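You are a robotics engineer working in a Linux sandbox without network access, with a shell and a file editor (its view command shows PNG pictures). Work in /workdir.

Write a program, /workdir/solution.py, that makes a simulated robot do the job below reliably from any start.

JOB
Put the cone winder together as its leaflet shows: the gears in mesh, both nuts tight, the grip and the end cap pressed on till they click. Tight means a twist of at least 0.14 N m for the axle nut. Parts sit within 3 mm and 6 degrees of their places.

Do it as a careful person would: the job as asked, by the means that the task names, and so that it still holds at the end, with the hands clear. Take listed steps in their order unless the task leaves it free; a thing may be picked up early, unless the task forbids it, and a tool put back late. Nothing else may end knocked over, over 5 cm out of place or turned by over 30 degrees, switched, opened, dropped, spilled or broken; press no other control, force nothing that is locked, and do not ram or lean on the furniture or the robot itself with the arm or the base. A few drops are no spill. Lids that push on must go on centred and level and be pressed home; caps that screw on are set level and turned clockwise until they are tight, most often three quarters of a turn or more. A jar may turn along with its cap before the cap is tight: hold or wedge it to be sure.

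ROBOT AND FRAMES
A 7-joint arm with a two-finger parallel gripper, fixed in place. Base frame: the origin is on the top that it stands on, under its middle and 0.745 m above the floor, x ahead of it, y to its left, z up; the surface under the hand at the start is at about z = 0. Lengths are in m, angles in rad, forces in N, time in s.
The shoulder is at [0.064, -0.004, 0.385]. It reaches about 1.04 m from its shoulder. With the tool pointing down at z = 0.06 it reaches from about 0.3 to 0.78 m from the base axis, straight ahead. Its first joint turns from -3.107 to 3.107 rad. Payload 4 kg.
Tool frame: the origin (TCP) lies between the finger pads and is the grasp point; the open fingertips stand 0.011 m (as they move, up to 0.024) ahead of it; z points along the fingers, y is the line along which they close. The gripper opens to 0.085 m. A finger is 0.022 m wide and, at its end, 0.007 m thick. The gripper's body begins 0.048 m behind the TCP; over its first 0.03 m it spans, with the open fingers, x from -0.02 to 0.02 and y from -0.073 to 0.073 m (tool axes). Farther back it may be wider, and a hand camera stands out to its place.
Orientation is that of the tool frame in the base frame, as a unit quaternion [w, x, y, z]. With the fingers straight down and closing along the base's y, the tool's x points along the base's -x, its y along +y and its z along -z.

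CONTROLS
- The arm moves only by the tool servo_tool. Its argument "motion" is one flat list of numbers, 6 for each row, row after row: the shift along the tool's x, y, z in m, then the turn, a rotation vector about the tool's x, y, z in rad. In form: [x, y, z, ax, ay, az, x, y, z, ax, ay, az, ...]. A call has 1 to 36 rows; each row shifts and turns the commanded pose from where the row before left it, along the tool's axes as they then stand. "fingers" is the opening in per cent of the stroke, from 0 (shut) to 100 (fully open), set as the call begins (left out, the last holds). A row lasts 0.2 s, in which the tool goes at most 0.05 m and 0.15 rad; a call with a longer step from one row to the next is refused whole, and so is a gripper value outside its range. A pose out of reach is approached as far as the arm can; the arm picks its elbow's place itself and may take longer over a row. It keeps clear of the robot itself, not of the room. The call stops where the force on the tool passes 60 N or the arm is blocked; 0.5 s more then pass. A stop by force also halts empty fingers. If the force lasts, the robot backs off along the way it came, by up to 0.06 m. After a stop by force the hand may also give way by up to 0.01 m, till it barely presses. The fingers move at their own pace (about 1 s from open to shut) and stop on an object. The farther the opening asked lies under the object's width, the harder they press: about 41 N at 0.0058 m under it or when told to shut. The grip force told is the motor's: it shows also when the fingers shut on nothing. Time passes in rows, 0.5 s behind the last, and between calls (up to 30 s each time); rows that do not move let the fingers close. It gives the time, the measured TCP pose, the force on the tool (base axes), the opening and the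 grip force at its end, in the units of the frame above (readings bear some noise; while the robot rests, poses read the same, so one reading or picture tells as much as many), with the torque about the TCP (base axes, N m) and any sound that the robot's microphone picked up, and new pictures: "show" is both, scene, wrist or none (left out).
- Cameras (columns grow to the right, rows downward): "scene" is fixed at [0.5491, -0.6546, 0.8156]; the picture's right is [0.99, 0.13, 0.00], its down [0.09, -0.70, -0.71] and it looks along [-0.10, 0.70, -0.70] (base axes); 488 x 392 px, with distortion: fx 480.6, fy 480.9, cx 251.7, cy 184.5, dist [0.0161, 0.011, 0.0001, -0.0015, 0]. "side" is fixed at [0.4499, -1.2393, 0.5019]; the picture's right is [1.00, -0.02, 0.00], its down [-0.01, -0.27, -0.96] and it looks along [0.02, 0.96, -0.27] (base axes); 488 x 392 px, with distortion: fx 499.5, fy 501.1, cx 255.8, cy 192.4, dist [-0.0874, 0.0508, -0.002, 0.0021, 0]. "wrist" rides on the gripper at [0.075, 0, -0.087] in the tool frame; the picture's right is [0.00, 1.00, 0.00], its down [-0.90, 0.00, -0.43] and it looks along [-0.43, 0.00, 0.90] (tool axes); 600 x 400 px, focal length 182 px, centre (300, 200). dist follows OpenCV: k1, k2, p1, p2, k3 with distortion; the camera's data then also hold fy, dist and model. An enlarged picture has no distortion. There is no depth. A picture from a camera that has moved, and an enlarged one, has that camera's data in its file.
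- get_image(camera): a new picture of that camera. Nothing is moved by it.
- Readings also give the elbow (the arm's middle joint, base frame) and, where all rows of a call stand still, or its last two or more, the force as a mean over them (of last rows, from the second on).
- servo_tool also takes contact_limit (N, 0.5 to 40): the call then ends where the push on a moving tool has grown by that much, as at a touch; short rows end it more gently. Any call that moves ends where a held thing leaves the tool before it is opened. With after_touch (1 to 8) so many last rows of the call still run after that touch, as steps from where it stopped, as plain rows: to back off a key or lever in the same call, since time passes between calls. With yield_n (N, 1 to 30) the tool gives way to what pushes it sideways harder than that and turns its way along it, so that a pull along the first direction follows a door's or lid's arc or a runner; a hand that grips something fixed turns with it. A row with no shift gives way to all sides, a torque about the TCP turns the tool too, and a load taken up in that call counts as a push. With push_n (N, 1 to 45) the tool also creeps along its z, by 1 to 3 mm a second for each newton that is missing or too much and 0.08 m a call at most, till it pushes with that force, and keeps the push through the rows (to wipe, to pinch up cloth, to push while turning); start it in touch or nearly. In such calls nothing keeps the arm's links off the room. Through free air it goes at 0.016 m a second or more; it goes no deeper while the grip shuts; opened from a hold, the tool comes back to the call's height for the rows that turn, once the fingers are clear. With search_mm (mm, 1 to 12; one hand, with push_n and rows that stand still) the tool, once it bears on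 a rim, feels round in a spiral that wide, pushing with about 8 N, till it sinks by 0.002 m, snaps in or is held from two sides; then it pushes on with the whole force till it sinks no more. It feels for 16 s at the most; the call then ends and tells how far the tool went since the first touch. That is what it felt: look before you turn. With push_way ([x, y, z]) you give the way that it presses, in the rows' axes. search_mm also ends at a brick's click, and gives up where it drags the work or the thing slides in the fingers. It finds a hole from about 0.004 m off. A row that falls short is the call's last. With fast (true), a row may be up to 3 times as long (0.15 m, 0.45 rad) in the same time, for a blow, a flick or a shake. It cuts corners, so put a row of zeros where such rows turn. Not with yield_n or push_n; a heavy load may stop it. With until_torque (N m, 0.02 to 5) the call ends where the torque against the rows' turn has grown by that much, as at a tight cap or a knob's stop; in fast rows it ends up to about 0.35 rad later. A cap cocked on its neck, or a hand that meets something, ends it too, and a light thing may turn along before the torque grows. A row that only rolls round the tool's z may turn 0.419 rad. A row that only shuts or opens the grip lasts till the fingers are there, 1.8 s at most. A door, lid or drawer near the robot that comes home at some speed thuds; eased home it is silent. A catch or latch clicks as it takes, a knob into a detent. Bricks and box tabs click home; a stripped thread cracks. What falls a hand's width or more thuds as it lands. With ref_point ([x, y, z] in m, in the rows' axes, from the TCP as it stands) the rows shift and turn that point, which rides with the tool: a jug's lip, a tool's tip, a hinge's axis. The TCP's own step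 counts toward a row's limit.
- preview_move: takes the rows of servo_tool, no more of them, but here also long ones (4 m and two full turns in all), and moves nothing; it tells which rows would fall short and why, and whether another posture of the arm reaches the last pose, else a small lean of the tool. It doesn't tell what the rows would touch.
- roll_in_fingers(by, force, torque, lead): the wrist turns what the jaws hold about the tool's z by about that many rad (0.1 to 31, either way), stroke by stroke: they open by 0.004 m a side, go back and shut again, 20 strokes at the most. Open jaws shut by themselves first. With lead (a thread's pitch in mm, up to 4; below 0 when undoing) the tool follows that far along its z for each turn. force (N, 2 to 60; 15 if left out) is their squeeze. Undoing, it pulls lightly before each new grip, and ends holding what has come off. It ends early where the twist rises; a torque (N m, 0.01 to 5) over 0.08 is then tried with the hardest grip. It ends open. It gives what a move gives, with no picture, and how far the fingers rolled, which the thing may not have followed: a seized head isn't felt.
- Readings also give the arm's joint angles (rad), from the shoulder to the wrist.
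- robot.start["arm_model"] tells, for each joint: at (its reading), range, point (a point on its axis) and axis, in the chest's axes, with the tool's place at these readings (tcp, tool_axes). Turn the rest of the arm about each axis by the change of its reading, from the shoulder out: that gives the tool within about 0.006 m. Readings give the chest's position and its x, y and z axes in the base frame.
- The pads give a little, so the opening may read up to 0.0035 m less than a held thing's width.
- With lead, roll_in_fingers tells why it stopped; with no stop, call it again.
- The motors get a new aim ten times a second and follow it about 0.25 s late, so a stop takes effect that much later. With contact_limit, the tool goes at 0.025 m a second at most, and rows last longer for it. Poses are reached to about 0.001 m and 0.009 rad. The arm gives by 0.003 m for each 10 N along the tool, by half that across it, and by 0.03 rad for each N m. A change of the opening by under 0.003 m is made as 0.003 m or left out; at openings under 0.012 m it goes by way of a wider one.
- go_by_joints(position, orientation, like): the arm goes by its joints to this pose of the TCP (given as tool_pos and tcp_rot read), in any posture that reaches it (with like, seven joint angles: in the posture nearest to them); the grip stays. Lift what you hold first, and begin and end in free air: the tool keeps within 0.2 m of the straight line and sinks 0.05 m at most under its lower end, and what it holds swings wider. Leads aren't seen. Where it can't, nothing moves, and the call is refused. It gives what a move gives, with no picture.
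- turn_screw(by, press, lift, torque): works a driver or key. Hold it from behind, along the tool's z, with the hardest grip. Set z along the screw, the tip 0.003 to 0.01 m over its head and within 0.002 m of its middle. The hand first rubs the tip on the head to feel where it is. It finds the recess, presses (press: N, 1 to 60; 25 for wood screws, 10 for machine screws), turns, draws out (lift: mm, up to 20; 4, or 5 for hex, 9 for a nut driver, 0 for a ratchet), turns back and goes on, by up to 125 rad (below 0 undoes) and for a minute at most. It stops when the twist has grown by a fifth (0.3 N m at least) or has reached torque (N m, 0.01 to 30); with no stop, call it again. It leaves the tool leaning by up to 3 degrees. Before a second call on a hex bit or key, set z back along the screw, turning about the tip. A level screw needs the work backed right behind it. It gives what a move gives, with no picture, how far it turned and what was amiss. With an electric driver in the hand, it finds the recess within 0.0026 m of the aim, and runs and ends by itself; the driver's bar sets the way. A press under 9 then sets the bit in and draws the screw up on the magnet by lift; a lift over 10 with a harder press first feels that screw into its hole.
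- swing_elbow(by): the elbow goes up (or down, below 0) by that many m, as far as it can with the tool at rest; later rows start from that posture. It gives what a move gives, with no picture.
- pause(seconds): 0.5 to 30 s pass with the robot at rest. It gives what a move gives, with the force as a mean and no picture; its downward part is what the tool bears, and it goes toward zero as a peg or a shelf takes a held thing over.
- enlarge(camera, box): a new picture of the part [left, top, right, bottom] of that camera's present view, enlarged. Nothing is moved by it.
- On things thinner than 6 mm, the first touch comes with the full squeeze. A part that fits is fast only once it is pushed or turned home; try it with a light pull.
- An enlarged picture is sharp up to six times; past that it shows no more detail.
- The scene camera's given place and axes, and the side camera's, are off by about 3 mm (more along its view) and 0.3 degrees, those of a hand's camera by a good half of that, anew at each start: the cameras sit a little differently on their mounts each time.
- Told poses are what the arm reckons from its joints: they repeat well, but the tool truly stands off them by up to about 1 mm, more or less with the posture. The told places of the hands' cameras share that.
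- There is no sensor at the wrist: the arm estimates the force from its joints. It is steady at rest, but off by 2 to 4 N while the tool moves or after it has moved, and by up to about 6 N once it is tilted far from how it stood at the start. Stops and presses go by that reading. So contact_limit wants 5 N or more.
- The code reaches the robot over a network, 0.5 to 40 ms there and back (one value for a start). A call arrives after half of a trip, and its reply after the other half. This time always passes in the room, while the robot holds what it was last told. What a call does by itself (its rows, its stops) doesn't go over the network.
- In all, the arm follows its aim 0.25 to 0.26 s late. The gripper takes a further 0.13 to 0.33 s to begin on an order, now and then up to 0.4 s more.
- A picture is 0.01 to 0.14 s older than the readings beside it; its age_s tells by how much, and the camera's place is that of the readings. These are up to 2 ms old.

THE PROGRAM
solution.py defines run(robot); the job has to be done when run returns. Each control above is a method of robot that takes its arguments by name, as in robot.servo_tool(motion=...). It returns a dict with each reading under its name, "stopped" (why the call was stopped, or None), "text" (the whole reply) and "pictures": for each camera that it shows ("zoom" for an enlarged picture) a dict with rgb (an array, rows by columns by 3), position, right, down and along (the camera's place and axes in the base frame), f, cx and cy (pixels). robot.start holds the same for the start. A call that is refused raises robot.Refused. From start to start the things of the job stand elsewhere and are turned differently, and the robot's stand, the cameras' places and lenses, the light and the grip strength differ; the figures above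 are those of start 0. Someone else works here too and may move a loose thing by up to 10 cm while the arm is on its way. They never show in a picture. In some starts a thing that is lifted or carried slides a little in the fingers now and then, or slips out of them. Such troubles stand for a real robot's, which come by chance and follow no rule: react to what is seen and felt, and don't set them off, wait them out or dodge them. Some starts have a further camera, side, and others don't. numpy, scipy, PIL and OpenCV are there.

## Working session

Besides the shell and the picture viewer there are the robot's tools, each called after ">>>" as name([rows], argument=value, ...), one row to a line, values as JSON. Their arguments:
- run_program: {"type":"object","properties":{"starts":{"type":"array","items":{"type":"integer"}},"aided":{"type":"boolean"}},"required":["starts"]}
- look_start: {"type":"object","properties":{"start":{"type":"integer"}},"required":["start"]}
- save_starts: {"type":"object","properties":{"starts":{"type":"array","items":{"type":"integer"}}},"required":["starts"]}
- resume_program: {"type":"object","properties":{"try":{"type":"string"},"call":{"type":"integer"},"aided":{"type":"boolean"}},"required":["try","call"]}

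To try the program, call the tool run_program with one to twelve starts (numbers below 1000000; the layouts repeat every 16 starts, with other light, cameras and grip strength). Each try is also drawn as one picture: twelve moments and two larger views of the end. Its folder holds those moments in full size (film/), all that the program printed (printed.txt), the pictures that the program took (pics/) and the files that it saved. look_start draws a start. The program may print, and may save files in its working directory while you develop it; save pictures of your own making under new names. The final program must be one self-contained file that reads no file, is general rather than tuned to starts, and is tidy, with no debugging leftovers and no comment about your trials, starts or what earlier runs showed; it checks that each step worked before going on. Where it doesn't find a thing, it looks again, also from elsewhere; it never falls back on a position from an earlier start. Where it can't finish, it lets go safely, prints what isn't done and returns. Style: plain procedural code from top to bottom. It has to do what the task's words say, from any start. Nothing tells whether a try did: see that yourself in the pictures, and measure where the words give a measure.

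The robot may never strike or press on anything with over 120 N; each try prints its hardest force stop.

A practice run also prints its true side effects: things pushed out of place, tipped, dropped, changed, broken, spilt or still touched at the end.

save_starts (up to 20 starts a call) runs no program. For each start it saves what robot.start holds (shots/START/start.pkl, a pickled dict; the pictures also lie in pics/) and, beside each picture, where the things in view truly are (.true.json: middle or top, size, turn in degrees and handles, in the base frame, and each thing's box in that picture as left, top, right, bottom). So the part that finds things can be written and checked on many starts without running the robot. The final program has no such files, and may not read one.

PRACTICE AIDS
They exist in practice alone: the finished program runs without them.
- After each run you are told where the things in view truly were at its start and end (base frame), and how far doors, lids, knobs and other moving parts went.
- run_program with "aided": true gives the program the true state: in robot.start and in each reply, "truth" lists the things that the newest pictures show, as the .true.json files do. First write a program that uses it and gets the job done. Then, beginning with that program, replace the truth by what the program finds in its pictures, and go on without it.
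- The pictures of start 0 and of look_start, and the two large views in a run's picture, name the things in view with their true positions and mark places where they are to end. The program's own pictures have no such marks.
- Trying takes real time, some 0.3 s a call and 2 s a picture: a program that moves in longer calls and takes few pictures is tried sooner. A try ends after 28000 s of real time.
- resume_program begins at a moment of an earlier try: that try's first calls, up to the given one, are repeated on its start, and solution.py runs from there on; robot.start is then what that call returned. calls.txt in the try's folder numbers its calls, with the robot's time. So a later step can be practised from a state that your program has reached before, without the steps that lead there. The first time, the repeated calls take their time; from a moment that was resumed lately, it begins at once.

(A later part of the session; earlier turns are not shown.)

```bash
cd /workdir && cat src/70_find.py src/75_search.py
```

```text
# ---------------------------------------------------------------- finding the parts

LOOKOUTS = [(-0.22, -0.2), (0, -0.2), (0.22, -0.2), (0.22, 0.1), (0, 0.05), (-0.22, 0.1)]
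MORE_LOOKOUTS = [(x, y) for y in (0, -0.17, 0.2, -0.34) for x in (-0.11, 0.11, 0.32, -0.32)]
CELL = 0.005


def tints(rgb):
    """Red over green, blue over green and brightness, as logarithms."""
    red, green, blue = np.moveaxis(np.log(rgb.astype(np.float32) + 8), -1, 0)
    return np.stack([red - green, blue - green, (red + green + blue) / 3], -1)


def table_tint(picture):
    """The colour of the table round the board."""
    points = ground(now.board[:3, 3], 0.25, 0.005)
    x, y, _ = np.abs(apply(inv(now.board), points)).transpose(2, 0, 1)
    beside = in_view(picture, points) & (x < 0.2) & (y > 0.07) & (y < 0.14)
    return np.median(sample(tints(picture.rgb), pixels(picture, points))[beside], 0)


def scale_of(picture):
    """Pixels to the metre at the table."""
    return picture.f * -picture.T[2, 2] / picture.T[2, 3]


def median_around(tint, chosen, reach):
    """The median of the chosen tints within `reach` pixels. The others, set to black and white in turn, cancel."""
    gain, checks = np.float32([200, 200, 50]), np.indices(chosen.shape).sum(0)[..., None] % 2 * 255
    coded = np.uint8(np.where(chosen[..., None], np.clip(tint * gain + 128.5, 1, 254), checks))
    median = cv2.medianBlur(coded, 2 * int(min(reach, 100)) + 1)
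    return (np.float32(median) - 128) / gain * (median % 255 > 0)


def against_table(picture):
    """The picture's tints less those of the table, in two layers: one for the light that falls by
    the board, one for the warmer or cooler light round each pixel."""
    tint = tints(cv2.GaussianBlur(picture.rgb, (0, 0), 0.8)) - now.table
    usable = usable_pixels(picture, [(SLAB_MODEL, now.board)])
    bare = ((norm(tint[..., :2], axis=-1) < 0.07) + 0.005) * usable
    if bare.mean() > 0.1:
        tint[..., 2] -= np.median(tint[bare > 1, 2])
    greyish = usable & (np.abs(tint[..., 0] - tint[..., 1]) < 0.5) & (np.abs(tint[..., 0] + tint[..., 1]) < 0.12)
    local = tint - median_around(tint, greyish, 0.03 * scale_of(picture))
    light, weight = (cv2.GaussianBlur(np.float32(image), (0, 0), 0.02 * scale_of(picture))
                     for image in (tint[..., 2] * bare, bare))
    tint[..., 2] -= light / np.maximum(weight, 0.002)
    return np.array([tint, local])


def likeness(kind, tint):
    """How much each pixel looks like a kind of part in either layer of tints, from 0 to 1."""
    hue, brightness = kind.tint[:2], kind.tint[2]
    depth = norm(hue)
    if depth < 0.1:
        plain = np.exp(-0.5 * (norm(tint[..., :2] - hue, axis=-1) / 0.08) ** 2)
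        return np.max(plain * np.clip(2 * tint[..., 2] / brightness - 0.4, 0, 1), 0)
    along, across = tint[..., :2] @ hue / depth, tint[..., :2] @ (-hue[1], hue[0]) / depth
    return np.exp(-0.5 * np.min((np.log(np.maximum(along / depth, 0.01)) / 0.5) ** 2
                                + (across / (0.03 + 0.15 * depth)) ** 2
                                + ((tint[..., 2] - brightness) / (0.5 + depth)) ** 2, 0))


def silhouette(model, T, picture):
    mask = np.zeros(picture.rgb.shape[:2], np.uint8)
    for quad in np.round(np.clip(pixels(picture, apply(T, model.quads)), -9e3, 9e3)).astype(np.int32):
        cv2.fillConvexPoly(mask, quad, 1)
    return mask > 0


def cast(picture, uv, height):
    """The points at a height that pixels look at."""
    rays = np.concatenate([(uv - picture.centre) / picture.f, 1 + 0 * uv[..., :1]], -1) @ picture.T[:3, :3].T
    return picture.T[:3, 3] + rays * (height - picture.T[2, 3]) / np.minimum(rays[..., 2:], -1e-3)


def best_of(model, poses, picture, search, covers=()):
    """Of several poses, the one whose outline matches best, shifted level to its match."""
    score, shift, T = max(((*best_shift(picture, outline(model, T, picture, covers), search), T)
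                           for T in poses), key=lambda found: found[0])
    middle = apply(T, model.points.mean(0))
    return pose(cast(picture, pixels(picture, middle) + shift, middle[2]) - middle) @ T, score


def spins(kind, T):
    """A pose turned about the part's axis in steps, over one repeat of its outline."""
    if not kind.repeats:
        return [T]
    steps = 18 if kind is GUIDE else 8
    return [spun(T, a * 2 * PI / kind.repeats) for a in np.arange(steps) / steps - 0.5]


def of_kind(kind):
    return [part for part in now.parts if part.kind is kind]


def loose_parts(kind):
    return [part for part in of_kind(kind) if not part.fitted]


def covers_of(parts):
    return [(part.kind.model, part.T) for part in parts]


def near_covers(point, but=None):
    return covers_of(part for part in now.parts if part is not but and norm(part.T[:3, 3] - point) < 0.15)


def usable_pixels(picture, covers):
    """Where a picture shows the kit's end of the table, not hidden by the fingers, the leaflet or a cover."""
    rows, columns = np.indices(picture.rgb.shape[:2])
    points = cast(picture, np.stack([columns, rows], -1), 0)
    usable = in_view(picture, points) & (np.abs(apply(inv(now.board), points)).max(-1) < 0.44)
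    for model, T in [(LEAFLET_MODEL, now.leaflet), *covers]:
        usable &= ~binary_fill_holes(silhouette(model, T, picture))
    return usable


def grown(mask, by):
    return cv2.dilate(np.uint8(mask), np.ones((2 * int(by) + 1,) * 2)) > 0


def patches(alike, size, count):
    """The middles of patches of about `size` pixels' radius that stand out in a likeness, best first."""
    blobs = cv2.GaussianBlur(alike, (0, 0), 0.5 * size) - cv2.GaussianBlur(alike, (0, 0), 1.5 * size)
    found = []
    while len(found) < count and blobs.max() > 0.08:
        row, column = np.unravel_index(np.argmax(blobs), blobs.shape)
        cv2.circle(blobs, (int(column), int(row)), int(2 * size), 0, -1)
        found.append(np.array([column, row]))
    return found


def patch_size(kind, picture):
    return scale_of(picture) * max(kind.radius, 0.2 * kind.height)


def colour_match(kind, T, picture, alike):
    """How much better the part's colour fills its silhouette than the rim round it."""
    shape = silhouette(kind.model, T, picture)
    rim = grown(shape, 0.004 * scale_of(picture)) & ~shape
    return alike[shape].mean() - alike[rim].mean() if shape.any() and rim.any() else 0.0


def bores(picture, tint, usable):
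    """Dark dots in a light, colourless rim. A white collar on a pale table shows little else."""
    size = 0.004 * scale_of(picture)
    disc = cv2.getStructuringElement(cv2.MORPH_ELLIPSE, (2 * int(1.5 * size) + 1,) * 2)
    rim = cv2.morphologyEx(tint[..., 2], cv2.MORPH_CLOSE, disc)
    plain = norm(cv2.blur(tint, disc.shape)[..., :2], axis=-1) < 0.12
    return patches(np.float32((rim - tint[..., 2]) * (rim > -0.1) * plain * usable), size, 4)


def sightings(kind, picture, tint, usable):
    """Where a picture shows parts of one kind standing on the table, each with a merit near 1 or more."""
    alike, size, found = np.float32(likeness(kind, tint) * usable), patch_size(kind, picture), []
    for uv in patches(alike, size, 10) + (bores(picture, tint[1], usable) if kind is COLLAR else []):
        places = [cast(picture, uv, z) * (1, 1, 0) for z in np.arange(0.5 * kind.height, 0, -0.04)]
        poses = [T for place in places for T in spins(kind, level(place))]
        T, score = best_of(kind.model, poses, picture, 2 * int(0.4 * size + 2))
        if score < 0.35 * kind.shows:
            continue
        T = best_of(kind.model, spins(kind, T), picture, 6)[0]
        spread = [0.005, 0.005, 0, 0, 0, 0.1 * (kind.repeats > 0)]
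        T, score, _ = fit(kind.model, T, [picture], spread, reaches=(4, 3, 2.5))
        if in_view(picture, apply(T, kind.skin)).mean() < 0.8:
            continue
        merit = score / kind.shows + 0.6 * colour_match(kind, T, picture, alike)
        if merit > 0.92 and usable[silhouette(kind.model, T, picture)].mean() > 0.5:
            found.append(part_of(kind, T, merit, on_table=True))
    return sorted(found, key=lambda part: -part.merit)


def is_gone(part, picture, usable):
    """Whether the picture has a clear view of a part's place, and the part isn't there."""
    kind = part.kind
    if not in_view(picture, apply(part.T, kind.skin)).all():
        return False
    if usable[silhouette(kind.model, part.T, picture)].mean() < 0.8:
        return False
    score = best_shift(picture, outline(kind.model, part.T, picture), 0.002 * scale_of(picture), 1)[0]
    return score < 0.55 * kind.shows


def take_stock(picture):
    """Brings the list of parts that stand on the table, and the map of other clutter, up to date."""
    tint = against_table(picture)
    standing = [part for part in now.parts if part.on_table]
    now.parts = [part for part in now.parts if not part.on_table]
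    usable = usable_pixels(picture, [(SLAB_MODEL, now.board), *covers_of(now.parts)])
    for kind in KINDS:
        seen = sightings(kind, picture, tint, usable)
        for part in seen + [part for part in standing if part.kind is kind]:
            if any(apart(part.T, other.T) < kind.radius for other in now.parts if other is not now.held):
                continue
            if not any(part is new for new in seen) and is_gone(part, picture, usable):
                mislay(part)
            else:
                now.parts.append(part)
        for part in of_kind(kind):
            usable &= ~binary_fill_holes(silhouette(kind.model, part.T, picture))

    seen = in_view(picture, now.ground)
    uv = np.round(pixels(picture, now.ground[seen])).astype(int)
    coloured = norm(cv2.blur(tint[0], (3, 3))[..., :2], axis=-1) > 0.1
    now.clutter[seen] = (coloured & ~grown(~usable, 0.006 * scale_of(picture)))[uv[:, 1], uv[:, 0]]


def measure_leaflet(pictures):
    """The leaflet's pose. Its printed frame looks like its edge, so several places are tried."""
    T = fit(LEAFLET_MODEL, now.leaflet, pictures, [0.02, 0.02, 0, 0, 0, 0.05], search=20, reaches=(6, 4, 3))[0]
    fits = (fit(LEAFLET_MODEL, T @ pose((x, 0, 0)), pictures, [0.01, 0.005, 0, 0, 0, 0.02], reaches=(5, 3))
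            for x in np.linspace(-0.016, 0.016, 5))
    return max(fits, key=lambda found: found[1])[0]


def look_over(lookouts):
    pictures = []
    for x, y in lookouts:
        point = apply(now.board, (x, y, 0))
        look_down(point)
        pictures.append(snap(point, 0.42))
    return pictures


def survey():
    """Looks over the table round the board, for the leaflet and the loose parts."""
    now.leaflet = now.board @ pose((0, 0.148, 0))
    pictures = look_over(LOOKOUTS)
    now.table = table_tint(pictures[-2])
    now.leaflet = measure_leaflet(pictures[-3:])
    now.ground = ground(now.board[:3, 3], 0.5, CELL)
    now.clutter = np.zeros(now.ground.shape[:2], bool)
    for picture in pictures:
        take_stock(picture)
    for lookout in MORE_LOOKOUTS:
        if any(len(of_kind(kind)) < kind.count for kind in KINDS):
            take_stock(*look_over([lookout]))
    now.foreign = cKDTree(np.r_[now.ground[now.clutter], [(0, 0, 0)]])
    # The table's edges aren't known, but what lies between things that stand on it is table too.
    things = [apply(now.board, BOARD_SKIN), *(apply(part.T, part.kind.skin) for part in now.parts)]
    now.tabletop = Delaunay(np.concatenate(things)[::7, :2]).find_simplex(now.ground[..., :2]) >= 0


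# ---------------------------------------------------------------- searching for moved and fallen parts

FLOORS = np.array([0, 18, 40]) * MM  # the table, the board and the face of a fitted gear
LEANS = ((0.2, 8), (0.45, 12), (0.8, 16), (1.2, 24), (1.57, 36), (1.75, 36), (2.2, 16), (2.7, 8))


def stray_colour(kind, picture):
    """Above 0 where a pixel looks like a kind of part, below 0 where it doesn't, and 0 where a known
    part is. Small parts may lie on the fitted crank gear."""
    known = [part for part in now.parts if not (part.fitted and part.kind is CRANK and kind.size < 0.05)]
    return np.float32((likeness(kind, against_table(picture)) - 0.25) * usable_pixels(picture, covers_of(known)))


def stray_patches(kind, picture):
    """Where a picture shows patches of a part's colour that do not belong to the neighbouring kits."""
    found = patches(1.3 * np.maximum(stray_colour(kind, picture), 0), patch_size(kind, picture), 6)
    places = [cast(picture, uv, min(kind.radius, 0.02)) for uv in found]
    return [place for place in places
            if now.foreign.query_ball_point(place * (1, 1, 0), 0.012, return_length=True) < 6]


def crossing(eyes, points):
    """The point nearest to the lines from each eye through its point."""
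    rays = [(point - eye) / norm(point - eye) for eye, point in zip(eyes, points)]
    across = [np.eye(3) - np.outer(ray, ray) for ray in rays]
    return np.linalg.lstsq(sum(across), sum(A @ eye for A, eye in zip(across, eyes)), rcond=None)[0]


def attitudes(kind, middle, leans, rolls):
    """Poses round a part's middle that lean by each angle in so many directions."""
    return [spun(level(middle, bearing) @ pose(turn=(0, lean, 0)) @ pose(-kind.middle), roll)
            for lean, count in leans for bearing in np.arange(count) * 2 * PI / count
            for roll in np.arange(0, PI, PI / rolls if kind is GUIDE else PI)]


def spectrum_of(picture, colour):
    """A picture's edges and a map of colour, both at a third of their size and Fourier transformed."""
    small = cv2.GaussianBlur(np.sqrt(picture.rgb.astype(np.float32) + 4), (0, 0), 2.5)[1::3, 1::3]
    gy, gx = np.gradient(small, axis=(0, 1))
    edges = np.sum((gx + 1j * gy) ** 2, -1) / (np.sum(gx ** 2 + gy ** 2, -1) + 0.15 ** 2)
    return np.fft.fft2([edges, 0.9 * colour[1::3, 1::3]])


def likeliest_place(kind, T, pictures, spectra, heights):
    """Shifts a pose, resting at one of the heights, to where the pictures agree best with the part's
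    outline and colour. Gives that agreement and the pose."""
    middle, step = apply(T, kind.middle), 2.5 / scale_of(pictures[0])
    rest = middle[2] - apply(T, kind.skin)[:, 2].min()
    places = np.reshape([ground(middle, 0.4 * kind.size + 0.005, step, rest + z) for z in heights], (-1, 3))
    total = np.zeros(len(places))
    for picture, spectrum in zip(pictures, spectra):
        edge, stamp = outline(kind.model, T, picture), np.zeros_like(spectrum)
        np.add.at(stamp[0], tuple(np.int32(edge.uv.T[::-1] / 3)), edge.weight * (edge.normal @ (1, 1j)) ** 2)
        stamp[1] = silhouette(kind.model, T, picture)[1::3, 1::3]
        scores = np.fft.ifft2(np.sum(spectrum * np.conj(np.fft.fft2(stamp)), 0)).real
        across, down = np.int32(np.round((pixels(picture, places) - pixels(picture, middle)) / 3)).T
        total += scores[down % scores.shape[0], across % scores.shape[1]] - 0.15 * edge.weight.sum()
    return total.max(), pose(places[np.argmax(total)] - middle) @ T


def by_crank_pin(T, picture):
    """Turns the crank gear's pose by whole teeth till its pin, bare or with the grip on it, is where
    the picture shows it."""
    def score(U):
        edges = (outline(PIN_ON_CRANK_MODEL, U, picture),
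                 outline(GRIP.model, U @ pose(np.r_[CRANK_PIN, 12.5] * MM), picture))
        return max(best_shift(picture, edge, 2, 1, 1.2)[0] for edge in edges)

    return max((spun(T, tooth * PI / 16) for tooth in range(32)), key=score)


def by_cap_bore(T, pictures):
    """The end cap's pose, turned end for end if its dark bore and groove show better that way."""
    def darkness(U, picture):
        rings = lathe([(1.5, 0), (6.5, 0), (9, 6), (9, 10.3), (9, 7.8), (9, 8.3), (9, 8.8)])
        shade = sample(tints(picture.rgb)[..., 2], pixels(picture, apply(U, rings)))
        eye = apply(inv(U), picture.T[:3, 3])
        facing = rings[2] @ (eye * (1, 1, 0)) / 0.009 / norm(eye) > 0.6
        bore = np.median(shade[1]) - np.median(shade[0]) - 0.3
        groove = shade[2:4].min(0) - shade[4:].min(0)
        return bore * (eye[2] < -0.4 * norm(eye)) + groove[facing].sum() / 4

    return max((T, end_for_end(CAP, T)), key=lambda U: sum(darkness(U, picture) for picture in pictures))


def how_it_lies(kind, pictures, middle):
    """The pose of a part that two pictures show near `middle`, and its merit. A part that stands
    straight on a floor is the likelier."""
    covers = [(BOARD_MODEL, now.board), (SLAB_MODEL, now.board), *near_covers(middle)]
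    colours = [stray_colour(kind, picture) for picture in pictures]
    spectra = [spectrum_of(*view) for view in zip(pictures, colours)]

    def likeliest(poses, heights, count):
        placed = [likeliest_place(kind, T, pictures, spectra, heights) for T in poses]
        return [T for _, T in sorted(placed, key=lambda found: -found[0])[:count]]

    def refined(T, spread, favour):
        if kind.repeats > 2:
            T = max(spins(kind, T), key=lambda U: sum(best_shift(p, outline(kind.model, U, p), 4)[0]
                                                      for p in pictures))
        T, score, _ = fit(kind.model, T, pictures, [0.01, 0.01, *spread, 0.15 * (kind.repeats > 0)],
                          covers, 6, (7, 5, 3), T @ pose(kind.middle))
        evidence, merit = 0.0, score / kind.shows
        for picture, colour in zip(pictures, colours):
            evidence += (score - 0.5 * kind.shows) * outline(kind.model, T, picture, covers).weight.sum()
            evidence += 0.2 * colour[silhouette(kind.model, T, picture)].sum()
            merit += 0.3 * colour_match(kind, T, picture, colour)
        return favour * evidence, merit, T

    straight, heights = attitudes(kind, middle, ((0, 1), (PI, 1)), 12), np.arange(0, 0.045, 0.003)
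    leaning = likeliest(straight + attitudes(kind, middle, LEANS, 4), heights, 24)
    lying = likeliest(attitudes(kind, middle, ((PI / 2, 24),), 4), heights, 6)
    found = [refined(T, (0.01, 0.15, 0.15), 1.0) for T in likeliest(leaning, heights, 8) + likeliest(lying, heights, 4)]
    found += [refined(T, (0.0007, 0, 0), 1.1) for floor in FLOORS
              for T in likeliest(likeliest(straight, [floor], 6), [floor], 2)]
    _, merit, T = max(found, key=lambda choice: choice[0])
    if kind is CRANK:
        T = by_crank_pin(T, pictures[0])
    if kind is CAP:
        T = by_cap_bore(T, pictures)
    return T, merit


def behind_leaflet(picture, place):
    eye, place = apply(inv(now.leaflet), [picture.T[:3, 3], place])
    return place[1] > 0 and hidden(LEAFLET_MODEL, eye, place + [(-0.008, 0, 0), (0.008, 0, 0)]).any()


def inspect(kind, place):
    """Looks at a patch of a part's colour from two sides. If it is such a part, it is listed."""
    pictures, points = [], []
    for turn in (-1.3, 1.3, 0, 2.4, -2.4):
        if len(pictures) < 2 and look_down(place + 0.06 * heading(bearing_of(place) + turn), turn=turn):
            picture = snap(place, kind.size + 0.14)
            point = min(stray_patches(kind, picture), key=lambda point: norm(point - place), default=None)
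            if point is not None and norm(point - place) < 0.06 and not behind_leaflet(picture, place):
                points.append(point)
                pictures.append(snap(point, 2.6 * kind.size))
    if len(pictures) < 2:
        return
    middle = crossing([picture.T[:3, 3] for picture in pictures], points)
    if not -0.02 < middle[2] < 0.15:
        return
    part = part_of(kind, *how_it_lies(kind, pictures, middle), on_table=False)
    if part.merit < 0.85 or lowest(part) < -0.005:
        return
    if kind in REVERSIBLE and lean_of(part.T) > 2.4:
        part.T = end_for_end(kind, part.T)
    if lean_of(part.T) < 0.08:
        part.T = level(apply(part.T, kind.middle) - kind.middle, yaw_of(part.T))
    floor = FLOORS[np.argmin(np.abs(FLOORS - lowest(part)))]
    if abs(floor - lowest(part)) < 0.003 or lowest(part) < 0:
        part.T = raised(part.T, floor - lowest(part))
    if has_fallen(part):
        around_waist = kind.skin[np.abs(kind.skin[:, 2] - kind.waist) < 0.012]
        part.width = 2 * norm(around_waist[:, :2], axis=1).max()
    part.merit += 1  # a stray part may be in the way, so it is taken before the others
    now.parts.append(part)


def search(kind, points, wanted):
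    """Looks from over one point after another, until so many parts of a kind are known."""
    for point in points:
        if len(of_kind(kind)) < wanted and look_down(point):
            picture = snap(point, 0.36)
            for place in stray_patches(kind, picture)[:3]:
                if len(of_kind(kind)) < wanted:
                    inspect(kind, place)
            take_stock(picture)


def find(kind):
    """The likeliest loose part of a kind. Parts that have gone astray are first looked for round
    where they were last; if none of the kind is known, the whole table is searched."""
    for _ in range(len(now.mislaid)):
        lost, place = now.mislaid.pop()
        search(lost, [place] + [place + 0.13 * heading(a * 2 * PI / 5) for a in range(5)], lost.count)
    grid = [apply(now.board, (x, y, 0)) for x, y in MORE_LOOKOUTS]
    search(kind, grid, len(of_kind(kind)) - len(loose_parts(kind)) + 1)
    if not loose_parts(kind):
        raise RuntimeError(f"the {kind.name} was not found")
    return max(loose_parts(kind), key=lambda part: part.merit)
```

```bash
cd /workdir && cat src/80_handle.py
```

```text
# ---------------------------------------------------------------- picking up and setting down

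PAD = 0.011  # half the width of a finger pad
TILTS = (0, -0.25, 0.25, -0.4, 0.4, -0.55, 0.55, -0.7, 0.7, 0.85, 1.0)
ALL_ROUND = np.radians(np.arange(0, 360, 6))


def has_fallen(part):
    return lean_of(part.T) > 0.7


def opening_for(part):
    return part.width + (0.014 if has_fallen(part) else 0.0095)


def top_grasp(kind, T, yaw, tilt=0.0):
    """The hand's pose for holding a part from its top. A tilted hand takes a low part near the
    lower corner of its pads."""
    corner = np.clip(0.02 * tilt, -0.009, 0.009) * (kind.height - kind.reach < 0.012)
    height = kind.reach - abs(corner) / 9 + (PAD - abs(corner)) * abs(np.sin(tilt)) * (kind.reach < 0.016)
    return T @ hand_pose((0, 0, height), yaw, tilt) @ pose((corner, 0, -fingertip(kind.width)))


def top_yaws(kind, tilt):
    """The fingers close on flats of the crank gear's hub, beside its pin, and beside the guide's eye."""
    if kind is CRANK:
        return np.radians([-36, 0, 36, 144, 180, 216])
    if kind is GUIDE:
        return np.radians([90, 270] if abs(tilt) < 0.5 else [0, 90, 180, 270])
    return ALL_ROUND


def fallen_grasp(part, yaw, tilt):
    """The hand's pose for holding a fallen part by its waist."""
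    corner = np.clip(0.005 * tilt, -0.003, 0.003)
    x, y, z = apply(part.T, (0, 0, part.kind.waist))
    z = max(z - 0.006, lowest(part) + 0.0025 + (PAD - abs(corner)) * abs(np.sin(tilt)))
    return hand_pose((x, y, z), yaw, tilt) @ pose((corner, 0, -fingertip(part.width)))


def width_between_pads(part, G):
    x, y, z = apply(inv(G) @ part.T, part.kind.model.points).T
    between = (np.abs(x) < PAD) & (z > -0.012) & (z < fingertip(part.width))
    return np.ptp(y[between]) if has_fallen(part) and between.any() else part.width


def way_down(part, grasp, most_tilt=1.3):
    """How the hand best puts down a part that it holds so: upright if it can, else on its side, else
    as it is. Gives a cost, and the hand's pose with the part over the origin."""
    kind, body = part.kind, hand_skin(opening_for(part))
    square = spun(grasp, np.arctan2(-grasp[1, 0], grasp[1, 1]))
    leans = [(0, 0), (1.5, PI / 2), (1.5, -PI / 2), (0 if kind in REVERSIBLE else 3, PI)]
    choices = [(cost, pose(turn=(0, lean, 0)) @ inv(square)) for cost, lean in sorted(leans)]
    for cost, G in choices * int(abs(grasp[1, 2]) < 0.7) + [(4, hand_pose((0, 0, 0), 0))]:
        G = pose(-apply(G @ grasp, kind.middle)) @ G
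        foot, finger = apply(G @ grasp, kind.skin)[:, 2].min(), apply(G, body)[:, 2].min() - 0.002
        tilt = np.arctan2(G[2, 0], -G[2, 2])
        if cost == 4 or (foot - finger < 0.009 * most_tilt and -0.7 * most_tilt < tilt < most_tilt):
            return cost, raised(G, -min(foot, finger))


def over(G, kind):
    """The hand's pose above G from where it looks before it goes down."""
    return raised(G, max(0.15 - G[2, 3], kind.height - kind.reach + 0.03))


def rating_for(part):
    """A function that rates a pose of the hand, opened for a part or else shut, by the room it has and by
    the arm's ease; -inf if it can't be used. Poses like one that has been tried before rate low."""
    things = obstacles(but=part if part and not has_fallen(part) else None)
    body = hand_skin(opening_for(part) if part else 0)
    clutter = now.ground[now.clutter]
    clutter = cKDTree(np.concatenate([np.zeros((1, 3)), *(clutter + (0, 0, z) for z in (0.01, 0.03, 0.05))]))

    def rating(G):
        if not (roughly_in_reach(G) and roughly_in_reach(raised(G, max(0, 0.19 - G[2, 3])))):
            return -np.inf
        points = apply(G, body)
        room = clearance(things, points, 0.02) if points[:, 2].min() > 0.001 else 0
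        if room < 0.002:
            return -np.inf
        joints = rough_posture(G)
        near_base, stretched = max(0.0, joints[3] - 2.1), max(0.0, 0.75 - joints[3])
        from_clutter = clutter.query(points[points[:, 2] < 0.07], distance_upper_bound=0.02)[0].min(initial=0.02)
        repeats = sum(apart(G, F) < 0.02 and norm(turn_of(G @ inv(F))) < 0.3 for F in now.tried)
        return (50 * room + 500 * min(room, 0.006) + 60 * from_clutter
                - (0.15 + 3 * near_base) * abs(joints[6]) - 4 * (near_base + stretched + repeats))

    return rating


def ranked(hands, part, worth=lambda G: 0.0):
    """Those of the hand's poses that can be used, the best first."""
    rated = [(merit + worth(G), G) for merit, G in zip(map(rating_for(part), hands), hands) if merit > -np.inf]
    return [G for _, G in sorted(rated, key=lambda choice: -choice[0])]


def fallen_grasps(part):
    """The hand's poses that close squarely across a fallen part."""
    along = np.arctan2(part.T[1, 2], part.T[0, 2])
    yaws = ALL_ROUND if lean_of(part.T) > 2.9 else (along, along + PI)
    return [fallen_grasp(part, yaw, tilt) for tilt in TILTS for yaw in yaws]


def grasps(part, seats):
    """The ways to take a loose part, the best first. A standing part is best taken straight down and
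    so that it can be seated, a fallen one so that it can be stood up."""
    kind, T = part.kind, part.T
    if has_fallen(part):
        askew = [fallen_grasp(part, yaw, tilt) for tilt in TILTS[:5] for yaw in ALL_ROUND if kind.size < 0.05]
        hands = fallen_grasps(part) + [G for G in askew if width_between_pads(part, G) < opening_for(part) - 0.004]
    else:
        hands = [top_grasp(kind, T, yaw, tilt) for tilt in TILTS for yaw in top_yaws(kind, tilt)]
    hands += [G @ pose((aside, 0, 0)) for G in hands if G[2, 2] < -0.99 for aside in (-0.006, 0.006)]
    things, body = obstacles(but=part), hand_skin(opening_for(part))

    def worth(G):
        grasp = inv(G) @ T
        tilt, aside = PI - lean_of(grasp), abs(apply(grasp, (0, 0, kind.waist))[0])
        if has_fallen(part):
            return -4 * way_down(part, grasp)[0] - 10 * abs(grasp[1, 2]) - (PI - lean_of(G)) - 100 * aside
        if tilt > 0.1:
            return -2 - 3 * tilt
        if len(seats) > 2:
            return -300 * aside
        return -300 * aside + max((200 * clearance(things, apply(H, body), 0.008) if roughly_in_reach(H) else -1.0
                                   for H in (seat @ inv(grasp) for seat in seats)), default=0.0)

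    return ranked([G for G in hands if abs(G[2, 1]) < 0.27 and part.width < 0.07], part, worth)


def go_over(hands, kind):
    """Goes above the first of the hand's poses that the arm can get down to, and returns it."""
    tried = []
    for G in hands:
        if len(tried) < 6 and all(norm(turn_of(G @ inv(H))) > 0.14 or apart(G, H) > 0.03 for H in tried):
            tried.append(G)
            if travel(over(G, kind)) and would_reach(G):
                return G
    return None


def measure_loose(part):
    """Measures a loose part closely, with all around it. False if it isn't where it was."""
    kind, spin = part.kind, 0.1 * (part.kind.repeats > 0)
    take_stock(snap(part.T[:3, 3], 0.26))
    if part.on_table:
        there = [other for other in loose_parts(kind) if apart(other.T, part.T) < 0.012]
        if not there:
            return False
        now.parts = [part if other is there[0] else other for other in now.parts]
        part.T, spread = there[0].T, [0.003, 0.003, 0, 0, 0, spin]
    else:
        spread = [0.002, 0.002, 0, 0, 0, spin * (not has_fallen(part))]
    picture, covers = close_up(part), near_covers(part.T[:3, 3], part)
    T = best_of(kind.model, spins(kind, part.T) if part.on_table else [part.T], picture, 16, covers)[0]
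    part.T, score, _ = fit(kind.model, T, [picture], spread, covers)
    if kind is CRANK:
        part.T = by_crank_pin(part.T, picture)
    if kind is CAP and part.on_table:
        part.T = by_cap_bore(part.T, [picture])
        part.on_table = not has_fallen(part)
    if kind is COLLAR and part.on_table and fit(NUT.model, T, [picture], spread, covers)[1] > score:
        part.kind, part.width = NUT, NUT.width  # a nut that shines looks white
    elif score < 0.5 * kind.shows:
        mislay(part)
    return score > 0.5 * kind.shows and part.kind is kind


def pick_up(part, seats=()):
    """Takes a loose part. True if it is in the fingers."""
    kind = part.kind
    set_fingers(opening_for(part))
    hands = grasps(part, seats)
    if not (hands and travel(over(hands[0], kind)) or look_down(part.T[:3, 3])):
        return False
    G = go_over(grasps(part, seats), kind) if measure_loose(part) else None
    if G is None:
        return False
    if move(raised(G, kind.height - kind.reach + 0.012)) and (feel_to(G, 10) or feel_to(G, 6)):
        width, may_turn = width_between_pads(part, G), has_fallen(part) and kind is not CONE
        set_fingers(0 if may_turn else width - kind.squeeze)
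        if holds() and (may_turn or abs(now.reading["finger_gap"] - width) < 0.004):
            now.held, now.grasp = part, inv(tool()) @ part.T
            now.grasp[1, 3] -= apply(now.grasp, kind.middle)[1]
            part.on_table, part.width = False, width
            measure_held(slid=may_turn)
            move(raised(now.aim, 0.05), 0.015)
            return True
        set_fingers(opening_for(part))
        mislay(part)
    now.tried.append(G)
    move(over(G, kind))
    return False


def measure_held(slid=True):
    """Measures how the part sits in the fingers, in which it may have slid or swung. True if it shows well."""
    part, kind = now.held, now.held.kind
    part.T = tool() @ now.grasp
    picture = close_up(part)
    pads = tool() @ pose(apply(now.grasp, (0, 0, kind.waist)))
    tapered = kind in (GRIP, SPINDLE, CONE)
    spread = [0.001 - 0.0008 * slid, 0.001, 0.003 * slid, 0.03 if tapered else 0.003, 0.03, 0.03 * (kind.repeats > 0)]

    def likeliest(poses):
        return max(poses, key=lambda T: best_shift(picture, outline(kind.model, T, picture), 6)[0])

    def swung(T, turn):
        return pads @ pose(turn=turn) @ inv(pads) @ T

    def in_step(T):
        return likeliest(spins(kind, T)) if kind.repeats > 2 else T

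    T, score, _ = fit(kind.model, in_step(part.T), [picture], spread, search=12, frame=pads)
    if slid:
        U = in_step(likeliest([raised(part.T, -slide) for slide in np.arange(-0.004, 0.02, 0.002)]))
        U = likeliest([swung(U, (0, pitch, 0)) for pitch in np.arange(-0.48, 0.5, 0.06)])
        U = likeliest([swung(U, (roll * tapered, 0, 0)) for roll in np.arange(-0.16, 0.17, 0.04)])
        U, other_score, _ = fit(kind.model, U, [picture], spread, search=12, frame=pads)
        margin = 0.25 if kind is CAP else 0.05  # the black cap shows badly between the black fingers
        T, score = (U, other_score) if other_score > score + margin else (T, score)
    if score > 0.5 * kind.shows:
        part.T, now.grasp = T, inv(tool()) @ T
    return score > 0.5 * kind.shows


def let_go():
    """Opens the fingers and takes them up, clear of the part."""
    part, now.held = now.held, None
    set_fingers(opening_for(part))
    move(over(now.aim, part.kind))


def free_spots(kind):
    """Bare places on the table, well in reach and with room round them, each with its merit."""
    distance = norm((now.ground - SHOULDER)[..., :2], axis=-1)
    room = cv2.distanceTransform(np.uint8(~now.clutter), cv2.DIST_L2, 5) * CELL
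    room = np.minimum(room, gaps(obstacles(), now.ground + (0, 0, 0.01), 0.2)) - kind.radius
    merit = 40 * np.minimum(room, 0.07) - 15 * np.abs(distance - 0.49) - 100 * ~(now.tabletop & (room > 0.012))
    spots = []
    while len(spots) < 14 and merit.max() > -50:
        cell = np.unravel_index(np.argmax(merit), merit.shape)
        spots.append((now.ground[cell], merit[cell]))
        merit[norm(now.ground - now.ground[cell], axis=-1) < 0.05] = -100
    return spots


def next_grasps(part, cost, down):
    """For a part that the hand's pose `down` leaves lying, the grasps that would get it further upright."""
    lying = SimpleNamespace(kind=part.kind, T=down @ now.grasp, width=part.width)
    return [G for G in fallen_grasps(lying) if way_down(lying, inv(G) @ lying.T)[0] < cost] if cost else []


def set_down():
    """Puts the held part on a free spot of the table: upright if the hand can turn so far, else so
    that it can be stood up next time."""
    part, kind = now.held, now.held.kind
    measure_held()
    for _ in range(4):
        cost, down = way_down(part, now.grasp, 1.4)
        spots, better, rating = free_spots(kind), next_grasps(part, cost, down), rating_for(part)

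        def spot_of(G):
            return min(spots, key=lambda spot: norm(spot[0] - apply(G @ now.grasp, kind.middle)))

        def worth(G):
            prospect = max([-10, *(rating(G @ inv(down) @ H) for H in better[:12])])
            return spot_of(G)[1] - 2 * abs(rough_posture(G)[6]) + 2 * prospect

        hands = [level(spot, yaw) @ down for spot, _ in spots for yaw in ALL_ROUND[::2]]
        G = go_over(ranked(hands, part, worth), kind)
        if G is None:
            continue
        spot = spot_of(G)[0]
        take_stock(snap(spot, 0.26))
        measure_held()
        now.tried.append(G)
        down = way_down(part, now.grasp, 1.5)[1]
        G = level(spot, yaw_of(G) - yaw_of(down)) @ down
        room = clearance(obstacles(), apply(G @ now.grasp, kind.skin), 0.02)
        if room > 0.01 and norm(turn_of(G @ inv(now.aim))) < 0.3 and would_reach(G):
            move(raised(G, 0.025))
            feel_to(raised(G, -0.002), 6)
            let_go()
            mislay(part)
            return
    raise RuntimeError(f"there is no room to put the {kind.name} down")


def slide_leaflet(side):
    """Slides the leaflet a little along its foot, by pushing on one end with the shut fingers."""
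    shift = now.leaflet[:3, 0] * -side * 0.03
    if now.slid or obstacles()[0].query(apply(now.leaflet, LEAFLET_MODEL.points) + shift)[0].min() < 0.003:
        return
    set_fingers(0)
    tips = [(side * 0.23, 0.012 + z * np.tan(LEAFLET_LEAN), z) for z in (0.02, 0.04, 0.06)]
    hands = [now.leaflet @ hand_pose(tip, PI / 2 + yaw, tilt) @ pose((0, 0, -fingertip(0)))
             for tip in tips for yaw in (-0.2, 0, 0.2) for tilt in (0.4, 0.55, 0.7, 0.85)]
    rating = rating_for(None)
    G = go_over(ranked(hands, None, lambda G: max(-10, rating(pose(shift - 0.03 * now.leaflet[:3, 1]) @ G))), GUIDE)
    if G is not None and feel_to(G):
        now.slid = True
        feel_to(pose(1.33 * shift) @ G, 15)
        move(pose(0.6 * shift) @ G, 0.01)
        move(over(now.aim, GUIDE))
        now.leaflet = pose(shift) @ now.leaflet
        now.leaflet = measure_leaflet(look_over(LOOKOUTS[-3:]))
    elif G is not None:
        move(over(G, GUIDE))


def make_room(part):
    """Moves the loose part that most keeps the hand from another, or else the leaflet, if it is near."""
    def ways_without(other):
        known, now.parts = now.parts, [thing for thing in now.parts if thing is not other]
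        count, now.parts = len(grasps(part, ())), known
        return count

    near = [other for other in now.parts if other is not part and not other.fitted and apart(other.T, part.T) < 0.22]
    other = max([None, *near], key=ways_without)
    x, y, _ = apply(inv(now.leaflet), part.T[:3, 3])
    if other and pick_up(other):
        set_down()
    elif 0.19 < abs(x) < 0.3 and y > -0.03:
        slide_leaflet(np.sign(x))
```

```bash
cd /workdir && cat src/85_fit.py src/90_run.py; cat dev/inject.py
```

```text
# ---------------------------------------------------------------- fitting parts to their pins

def on_board(at, height, yaw=0.0):
    return now.board @ level(np.r_[at, height] * MM, yaw)


def seats_for(step):
    """The poses in which a step's part may end. A gear's teeth fall between those of the gear before it."""
    kind, seat = step.kind, on_board(step.pin, step.seat)
    if kind is CRANK:
        return [seat]
    if kind is GUIDE:
        return [seat, spun(seat, PI)]
    if kind is IDLER or kind is SPINDLE:
        gear_before = of_kind(step.after)[0]
        turn = PI + (PI - step.after.repeats * yaw_of(inv(now.board) @ gear_before.T)) / kind.repeats
        return [spun(seat, turn + tooth * 2 * PI / kind.repeats) for tooth in range(kind.repeats)]
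    if kind is GRIP:
        seat = level(apply(of_kind(CRANK)[0].T, np.r_[step.pin, 0] * MM) * (1, 1, 0) + (0, 0, step.seat * MM))
    return [spun(seat, yaw) for yaw in ALL_ROUND]


def above_seat(part, step):
    """How far a part stands above its seat; infinite if it is not on its pin."""
    seat = seats_for(step)[0]
    return (part.T - seat)[2, 3] if apart(part.T, seat) < 0.005 and lean_of(part.T) < 0.15 else np.inf


def pin_shift(step, top):
    """How far the top of a step's pin stands from where it is thought to be."""
    base = of_kind(step.after)[0] if step.kind in (GRIP, CONE) else None
    model = PIN_ON_CRANK_MODEL if step.kind is GRIP else base.kind.model if base else BOARD_MODEL
    T, picture = base.T if base else now.board, snap(top - (0, 0, 0.008), 0.06)
    seen, score, _ = fit(model, T, [picture], [0.001, 0.001, 0.0002], near_covers(top, base), search=8)
    return pose((seen - T)[:3, 3] * (score > 0.3))


def stand_back(G):
    """A pose behind G from which the camera sees past the held part, as low as is clear."""
    kind, things = now.held.kind, obstacles()
    body = np.r_[hand_skin(kind.width), apply(now.grasp, kind.skin)]
    way = [G @ pose((-back, 0, 0)) for back in np.linspace(0, kind.radius + 0.02, 5)]
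    swept = np.concatenate([apply(U, body) for U in way])
    clear = (lift for lift in np.arange(0, 0.1, 0.01) if clearance(things, swept + (0, 0, lift), 0.008) >= 0.008)
    return raised(way[-1], next(clear, 0.1))


def find_mesh(seat):
    """While a gear's teeth stand on its neighbour's, lifts it, turns it a little and tries again."""
    for step in (1, -1, 2, -2, 3, -3, 4, -4, 0):
        if not 0.003 < (now.held.T - seat)[2, 3] < 0.0145:
            return
        move(raised(now.aim, (seat - now.held.T)[2, 3] + 0.015), 0.005)
        G = spun(seat, step * 2 * PI / now.held.kind.repeats / 9) @ inv(now.grasp)
        move(raised(G, 0.015))
        feel_to(G, 6)


def lower_on(step):
    """Carries the held part to its pin and lowers it. True if it came down to its seat; if not,
    it is drawn off the pin again."""
    part, kind = now.held, now.held.kind
    hands = ranked([seat @ inv(now.grasp) for seat in seats_for(step)], part)
    if not hands:
        return False
    seat = hands[0] @ now.grasp
    clear = (step.top - step.seat) * MM
    back = stand_back(raised(hands[0], clear + 0.012))
    if not travel(raised(back, max(0.0, OVER_PARTS - (back @ now.grasp)[2, 3]))):
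        return False
    take_stock(snap(seat[:3, 3], 0.26))
    move(stand_back(raised(hands[0], clear + 0.012)))
    seat = pin_shift(step, raised(seat, clear)[:3, 3]) @ seat
    if not measure_held() or lean_of(now.grasp) < PI - 0.2:
        return False
    G, meshes = seat @ inv(now.grasp), kind is IDLER or kind is SPINDLE
    move(raised(G, max(now.aim[2, 3] - G[2, 3], clear + 0.008)))
    move(raised(G, clear + 0.003), 0.015)
    feel_to(G)
    if (part.T - seat)[2, 3] > kind.proud + 0.002:
        measure_held()
    if (part.T - seat)[2, 3] > (0.0135 if meshes else kind.proud + 0.002):
        servo([now.aim] * 2, push_n=10, search_mm=3)
    if meshes:
        find_mesh(seat)
    if (part.T - seat)[2, 3] < kind.proud + 0.004:
        return True
    move(raised(now.aim, max(0.0, step.top * MM + 0.015 - part.T[2, 3])), 0.01)
    return False


def measure_on_pin(part, seat):
    """Measures a part that is thought to be at a seat. True if it shows well there."""
    kind = part.kind
    part.T = level(seat[:3, 3], yaw_of(part.T))
    picture = close_up(part)
    covers = [(BOARD_MODEL, now.board), *near_covers(seat[:3, 3], part)]
    T = level(seat[:3, 3], yaw_of(best_of(kind.model, spins(kind, part.T), picture, 6, covers)[0]))
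    spread = [0.0005, 0.0005, 0.003, 0, 0, 0.05 * (kind.repeats > 0)]
    T, score, _ = fit(kind.model, T, [picture], spread, covers, search=10)
    if score > 0.5 * kind.shows:
        part.T = by_crank_pin(T, picture) if kind is CRANK else T
    return score > 0.5 * kind.shows


def measure_gear(kind):
    """Measures how a fitted gear is turned."""
    step = next(step for step in STEPS if step.kind is kind)
    measure_on_pin(of_kind(kind)[0], on_board(step.pin, step.seat))


def check(part, step, proud=0.0):
    """Looks at a part that has been left on its pin. If it doesn't show there, it has to be looked for."""
    if part.kind is GRIP:
        measure_gear(CRANK)
    part.merit = 3.0
    if not measure_on_pin(part, raised(seats_for(step)[0], proud)):
        mislay(part)


def put_on(part, step):
    """Takes a loose part to its pin and leaves it there. A part that can't go there as it is held
    is put down, to be taken afresh. False if the hand could not get hold of it."""
    if step.after in (CRANK, IDLER):
        gear_top = raised(of_kind(step.after)[0].T, 0.13)[:3, 3]
        travel(hand_pose(gear_top, bearing_of(gear_top)))
        measure_gear(step.after)
    if not pick_up(part, seats_for(step)):
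        return False
    if lean_of(now.grasp) > PI - 0.1 and lower_on(step):
        let_go()
        check(part, step, part.kind.proud)
    else:
        set_down()
    return True


def press_till_click(part, seat):
    """Presses on top of a part with the shut fingertips, harder and harder. True once it has clicked."""
    top = raised(seat, part.kind.height)[:3, 3]
    set_fingers(0)
    G = go_over(ranked([hand_pose(top, yaw) @ pose((0, 0, -fingertip(0))) for yaw in ALL_ROUND], part), part.kind)
    if G is not None:
        move(raised(G, 0.012))
        feel_to(raised(G, -0.002), 6)
        for depth in np.arange(0.003, 0.0125, 0.0015):
            if not now.clicked and now.reading["wrist_force"][2] < 34:
                move(raised(G, -depth))
        move(raised(G, 0.05), 0.015)
    set_fingers(opening_for(part))
    return now.clicked


def tighten(nut, seat):
    """Runs a nut down its thread with the fingers. True when it bears the full twist."""
    T, tight = raised(seat, np.clip((nut.T - seat)[2, 3], 0, NUT.proud)), False
    set_fingers(opening_for(nut))
    G = go_over(ranked([top_grasp(NUT, T, yaw) for yaw in ALL_ROUND], nut), NUT)
    if G is None:
        return False
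    if move(raised(G, 0.02)) and feel_to(G):
        for _ in range(5):
            if not tight:
                note(now.robot.roll_in_fingers(by=25, force=15, torque=0.25, lead=1))
                now.aim, tight = tool(), "torque asked for" in (now.reading["stopped"] or "")
        set_fingers(opening_for(nut))
    move(over(now.aim, NUT))
    return tight


def install(step):
    """Carries out one step, looking each time at how far it has got: the part is put on its pin,
    made fast if it has to be, and seen to sit at its seat."""
    kind, fast, misses = step.kind, not step.kind.proud, 0
    now.clicked = False
    for _ in range(24):
        part = find(kind)
        height = above_seat(part, step)
        try:
            if fast and abs(height) < 0.0035:
                part.fitted = True
                return
            if kind.proud and height < kind.proud + 0.004:
                fast = (tighten if kind is NUT else press_till_click)(part, seats_for(step)[0])
                check(part, step)
            elif not put_on(part, step):
                misses += 1
                if misses % 3 == 0:
                    make_room(part)
        except Slipped:
            move(raised(now.aim, 0.03))
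    raise RuntimeError(f"the {kind.name} could not be fitted")


# ---------------------------------------------------------------- the job

def step_of(name, kind, pin, seat, top, after=None):
    """A step of the leaflet: a part goes over a pin whose `top` is so many mm high, down to its `seat`.
    Its place depends on the part that it comes `after`."""
    return SimpleNamespace(name=name, kind=kind, pin=pin, seat=seat, top=top, after=after)


STEPS = [
    step_of("collar on axle 1", COLLAR, AXLE_1, 18, 64.3),
    step_of("collar on axle 2", COLLAR, AXLE_2, 18, 64.3),
    step_of("collar on axle 3", COLLAR, AXLE_3, 18, 66.8),
    step_of("crank gear", CRANK, AXLE_1, 28, 64.3),
    step_of("idler gear", IDLER, AXLE_2, 28, 64.3, after=CRANK),
    step_of("nut on axle 1", NUT, AXLE_1, 52.5, 64.3),
    step_of("nut on axle 2", NUT, AXLE_2, 52.5, 64.3),
    step_of("grip", GRIP, CRANK_PIN, 40, 64, after=CRANK),
    step_of("spindle", SPINDLE, AXLE_3, 28, 66.8, after=IDLER),
    step_of("roller", ROLLER, ROLLER_PIN, 18, 51.7),
    step_of("end cap", CAP, ROLLER_PIN, 43.7, 51.7),
    step_of("yarn guide", GUIDE, DOWELS, 18, 30.5),
    step_of("cone", CONE, AXLE_3, 47.7, 127.2, after=SPINDLE),
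]


def withdraw():
    """Puts down whatever the hand still holds, and takes it up, clear of everything."""
    try:
        if now.held:
            set_down()
    except (Slipped, RuntimeError, now.robot.Refused):
        if now.held:
            feel_to(raised(now.aim, -lowest(now.held)), 6)
            let_go()
    move(raised(now.aim, max(0.0, 0.25 - now.aim[2, 3])))


def begin(robot):
    now.robot, now.reading = robot, robot.start
    now.aim, now.held, now.clicked, now.slid = tool(), None, False, False
    now.parts, now.mislaid, now.tried = [], [], []
    now.board = now.leaflet = pose((0, 10, 0))  # out of the way until they are found
    now.mount = inv(tool()) @ picture_from(robot.start["pictures"]["wrist"]).T


def run(robot):
    begin(robot)
    to_do = list(STEPS)
    try:
        now.board = find_board()
        survey()
        while to_do:
            install(to_do[0])
            to_do.pop(0)
        print("The cone winder is put together.")
    except Exception as trouble:
        print(f"Stopped: {trouble}. Not done: {', '.join(step.name for step in to_do)}.")
    withdraw()
from full import *
import full
S=SimpleNamespace(armed=False,rng=None,step=None,n=0)
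P_DROP=.6
_install=lib.install
def install(step):
    S.armed=S.rng.random()<P_DROP; S.step=step; n=now.robot.n; was=S.armed
    try: _install(step)
    finally: log('## STEP',0,'done',step.name,was,now.robot.n-n)
    if was: print(step.kind.name[:5],now.robot.n-n,end='; ')
lib.install=install
_hop=lib.hop
def hop(T,joints):
    if S.armed and now.held and now.held.kind is S.step.kind:
        S.armed=False; f=0 if S.rng.random()<.5 else S.rng.random()
        if f:
            q=np.array(now.reading['joint angles'])*(1-f)+f*joints; _hop(forward(q)[0],q)
        kind=now.held.kind; at=now.held.T[:3,3].copy(); gap=now.reading['finger_gap']
        try: servo([now.aim]*3,fingers=(gap+.012)/.085*100)
        finally:
            now.robot.get_image(camera='scene'); t=min(truths(kind),key=lambda t:norm((t['centre']-at)[:2]),default=None)
            log('## DROPPED',kind.name,f3(apply(inv(now.board),at),n=0),'to',t and (f3(apply(inv(now.board),t['centre']),n=0),t['tilt']))
    return _hop(T,joints)
lib.hop=hop
full.QUIET=True
def run(robot):
    S.rng=np.random.default_rng(int(robot.start['pictures']['scene']['rgb'].sum())); full.run(robot)
```

```bash
cd /workdir && ls runs | tail -32 | tr '\n' ' '; echo; for d in runs/02[6-9]* runs/030* runs/036*; do if ! grep -q DROPPED $d/log.txt 2>/dev/null; then echo -n "$d: "; grep '^## LOST' $d/log.txt | awk '{printf "%s %s(%s) ; ", $3,$4,$5}'; echo; fi; done; cat dev/full.py
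```

```text
032_start173 033_start164 034_start0 035_start164 035_start168 035_start173 036_start176 036_start178 036_start179 036_start180 036_start182 036_start184 036_start188 036_start189 037_start1001 037_start1002 037_start1003 037_start1004 037_start1005 037_start1006 037_start1007 037_start1008 037_start1009 037_start1010 037_start1011 037_start1012 038_start193 038_start199 038_start201 038_start202 038_start205 038_start206 
runs/026_start0: 
runs/026_start14: 
runs/026_start5: 
runs/026_start9: 
runs/027_start1: 
runs/027_start11: 
runs/027_start2: 
runs/027_start3: 
runs/027_start4: 
runs/027_start6: 
runs/027_start7: 
runs/027_start8: 
runs/028_start112: 481 cone(T[388.3,) ; 
runs/028_start115: 
runs/028_start116: 
runs/028_start117: 504 cone(T[301.6,) ; 
runs/028_start120: 373 end(cap) ; 
runs/028_start123: 100 collar(T[457.0,) ; 
runs/028_start124: 
runs/028_start125: 219 nut(T[519.9,) ; 
runs/028_start127: 
runs/029_start132: 114 collar(T[518.9,) ; 
runs/029_start136: 112 collar(T[145.8,) ; 
runs/029_start140: 704 grip(T[400.9,) ; 
runs/029_start141: 135 collar(T[401.3,) ; 
runs/036_start176: 
runs/036_start178: 
runs/036_start179: 61 collar(T[388.8,) ; 
runs/036_start180: 111 collar(T[523.4,) ; 
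runs/036_start182: 
runs/036_start184: 
runs/036_start188: 
runs/036_start189: 
from wrap import *
import lib,functools,traceback
def f3(v,k=1e3,n=1): return np.round(np.asarray(v)*k,n).tolist()
def brief(v):
    if isinstance(v,SimpleNamespace): return getattr(v,'name',None) or (v.kind.name if hasattr(v,'kind') else 'pic')
    if isinstance(v,np.ndarray) and v.shape==(4,4): return f"T{f3(v[:3,3])} yaw {np.degrees(yaw_of(v)):.1f} lean {np.degrees(lean_of(v)):.1f}"
    if isinstance(v,np.ndarray): return f3(v)
    if isinstance(v,list): return f"[{len(v)}]"
    if isinstance(v,tuple): return tuple(brief(u) for u in v)
    if isinstance(v,(float,np.floating)): return round(float(v),4)
    return v
def truths(kind): return [t for t in (now.robot.truth or []) if NAMES.get(t['name']) is kind]
def true_of(part):
    c=truths(part.kind)
    if not c: return ''
    m=apply(part.T,(0,0,part.kind.height/2)); t=min(c,key=lambda t:norm(t['centre']-m))
    return f"TRUE-d {f3(t['centre']-m)} yaw {t['yaw']} tilt {t['tilt']}"
last=[None]; QUIET=False
def traced(name,after=None):
    fn=getattr(lib,name)
    def w(*a,**k):
        b=(now.grasp.copy() if now.held else None,now.held,len(now.parts)); t=time.process_time()
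        r=fn(*a,**k)
        log('##',now.robot.n,round(now.reading['clock']),name,*[brief(v) for v in a],'->',brief(r),*(after(a,r,b) if after else ()))
        return r
    setattr(lib,name,w)
SC=[0]; _fit=lib.fit
def fit(*a,**k):
    r=_fit(*a,**k); SC[0]=r[1]; return r
lib.fit=fit
_snap=lib.snap
def snap(*a): last[0]=_snap(*a); return last[0]
lib.snap=snap
def bare(p): p=SimpleNamespace(**vars(p)); p.slopes={}; return p
def state(): return dict(board=now.board,leaflet=now.leaflet,table=now.table,parts=[(p.kind.name,p.T,p.fitted,p.on_table) for p in now.parts],truth=now.robot.truth)
def shown(part,extra=None):
    n=dump(draw(last[0],[(part.kind.model,part.T,())]))
    pickle.dump((part.kind.name,part.T,bare(last[0]),now.held is part,part.fitted,now.board,extra),open(f'dbg_{n:03d}.pkl','wb')); return 'dbg',n
def a_held(a,r,b):
    p=now.held; return 'score',round(SC[0],2),'grasp',f3(now.grasp[:3,3]),'d',f3((now.grasp-b[0])[:3,3]),f3(turn_of(now.grasp@inv(b[0])),57.3),true_of(p),*shown(p,(b[0],p.width))
def a_lies(a,r,b):
    kind,pics,mid=a; p=part_of(kind,r[0],r[1],False)
    n=dump(np.hstack([draw(q,[(kind.model,r[0],())])[:,100:500] for q in pics]))
    pickle.dump((kind.name,[bare(q) for q in pics],mid,state()),open(f'lie_{n:03d}.pkl','wb'))
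    return 'low',f3(lowest(p)),true_of(p),'dbg',n
_note=lib.note
def note(reading):
    p=now.held
    try: _note(reading)
    except Slipped:
        log('## LOST',now.robot.n,p.kind.name,brief(tool()),'board',f3(apply(inv(now.board),tool()[:3,3]))); QUIET or print('LOST',now.robot.n,p.kind.name,f3(tool()[2,3]))
        raise
lib.note=note
traced('find_board'); traced('survey',lambda a,r,b:[p.kind.name[:4] for p in now.parts]); traced('find',lambda a,r,b:(brief(r.T),)); traced('go_over'); traced('pick_up'); traced('set_down'); traced('pin_shift')
traced('lower_on',lambda a,r,b:('left',f3(b[1].T[2,3]-a[0].seat*MM))); traced('tighten'); traced('press_till_click'); traced('mislay'); traced('make_room'); traced('how_it_lies',a_lies)
traced('inspect',lambda a,r,b:('added' if len(now.parts)>b[2] else 'no',))
traced('measure_loose',lambda a,r,b:(brief(a[0].T),true_of(a[0]),*shown(a[0])))
traced('measure_held',a_held)
traced('measure_on_pin',lambda a,r,b:('score',round(SC[0],2),f3((a[0].T-a[1])[:3,3]),round(np.degrees(yaw_of(inv(now.board)@a[0].T)),1),true_of(a[0]),*shown(a[0])))
def run(robot):
    t=time.time()
    try: lib.run(Logged(robot))
    except Exception: print(traceback.format_exc()[-900:])
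    print('calls',now.robot.n,'sim',now.reading['clock'],'real',round(time.time()-t))
```

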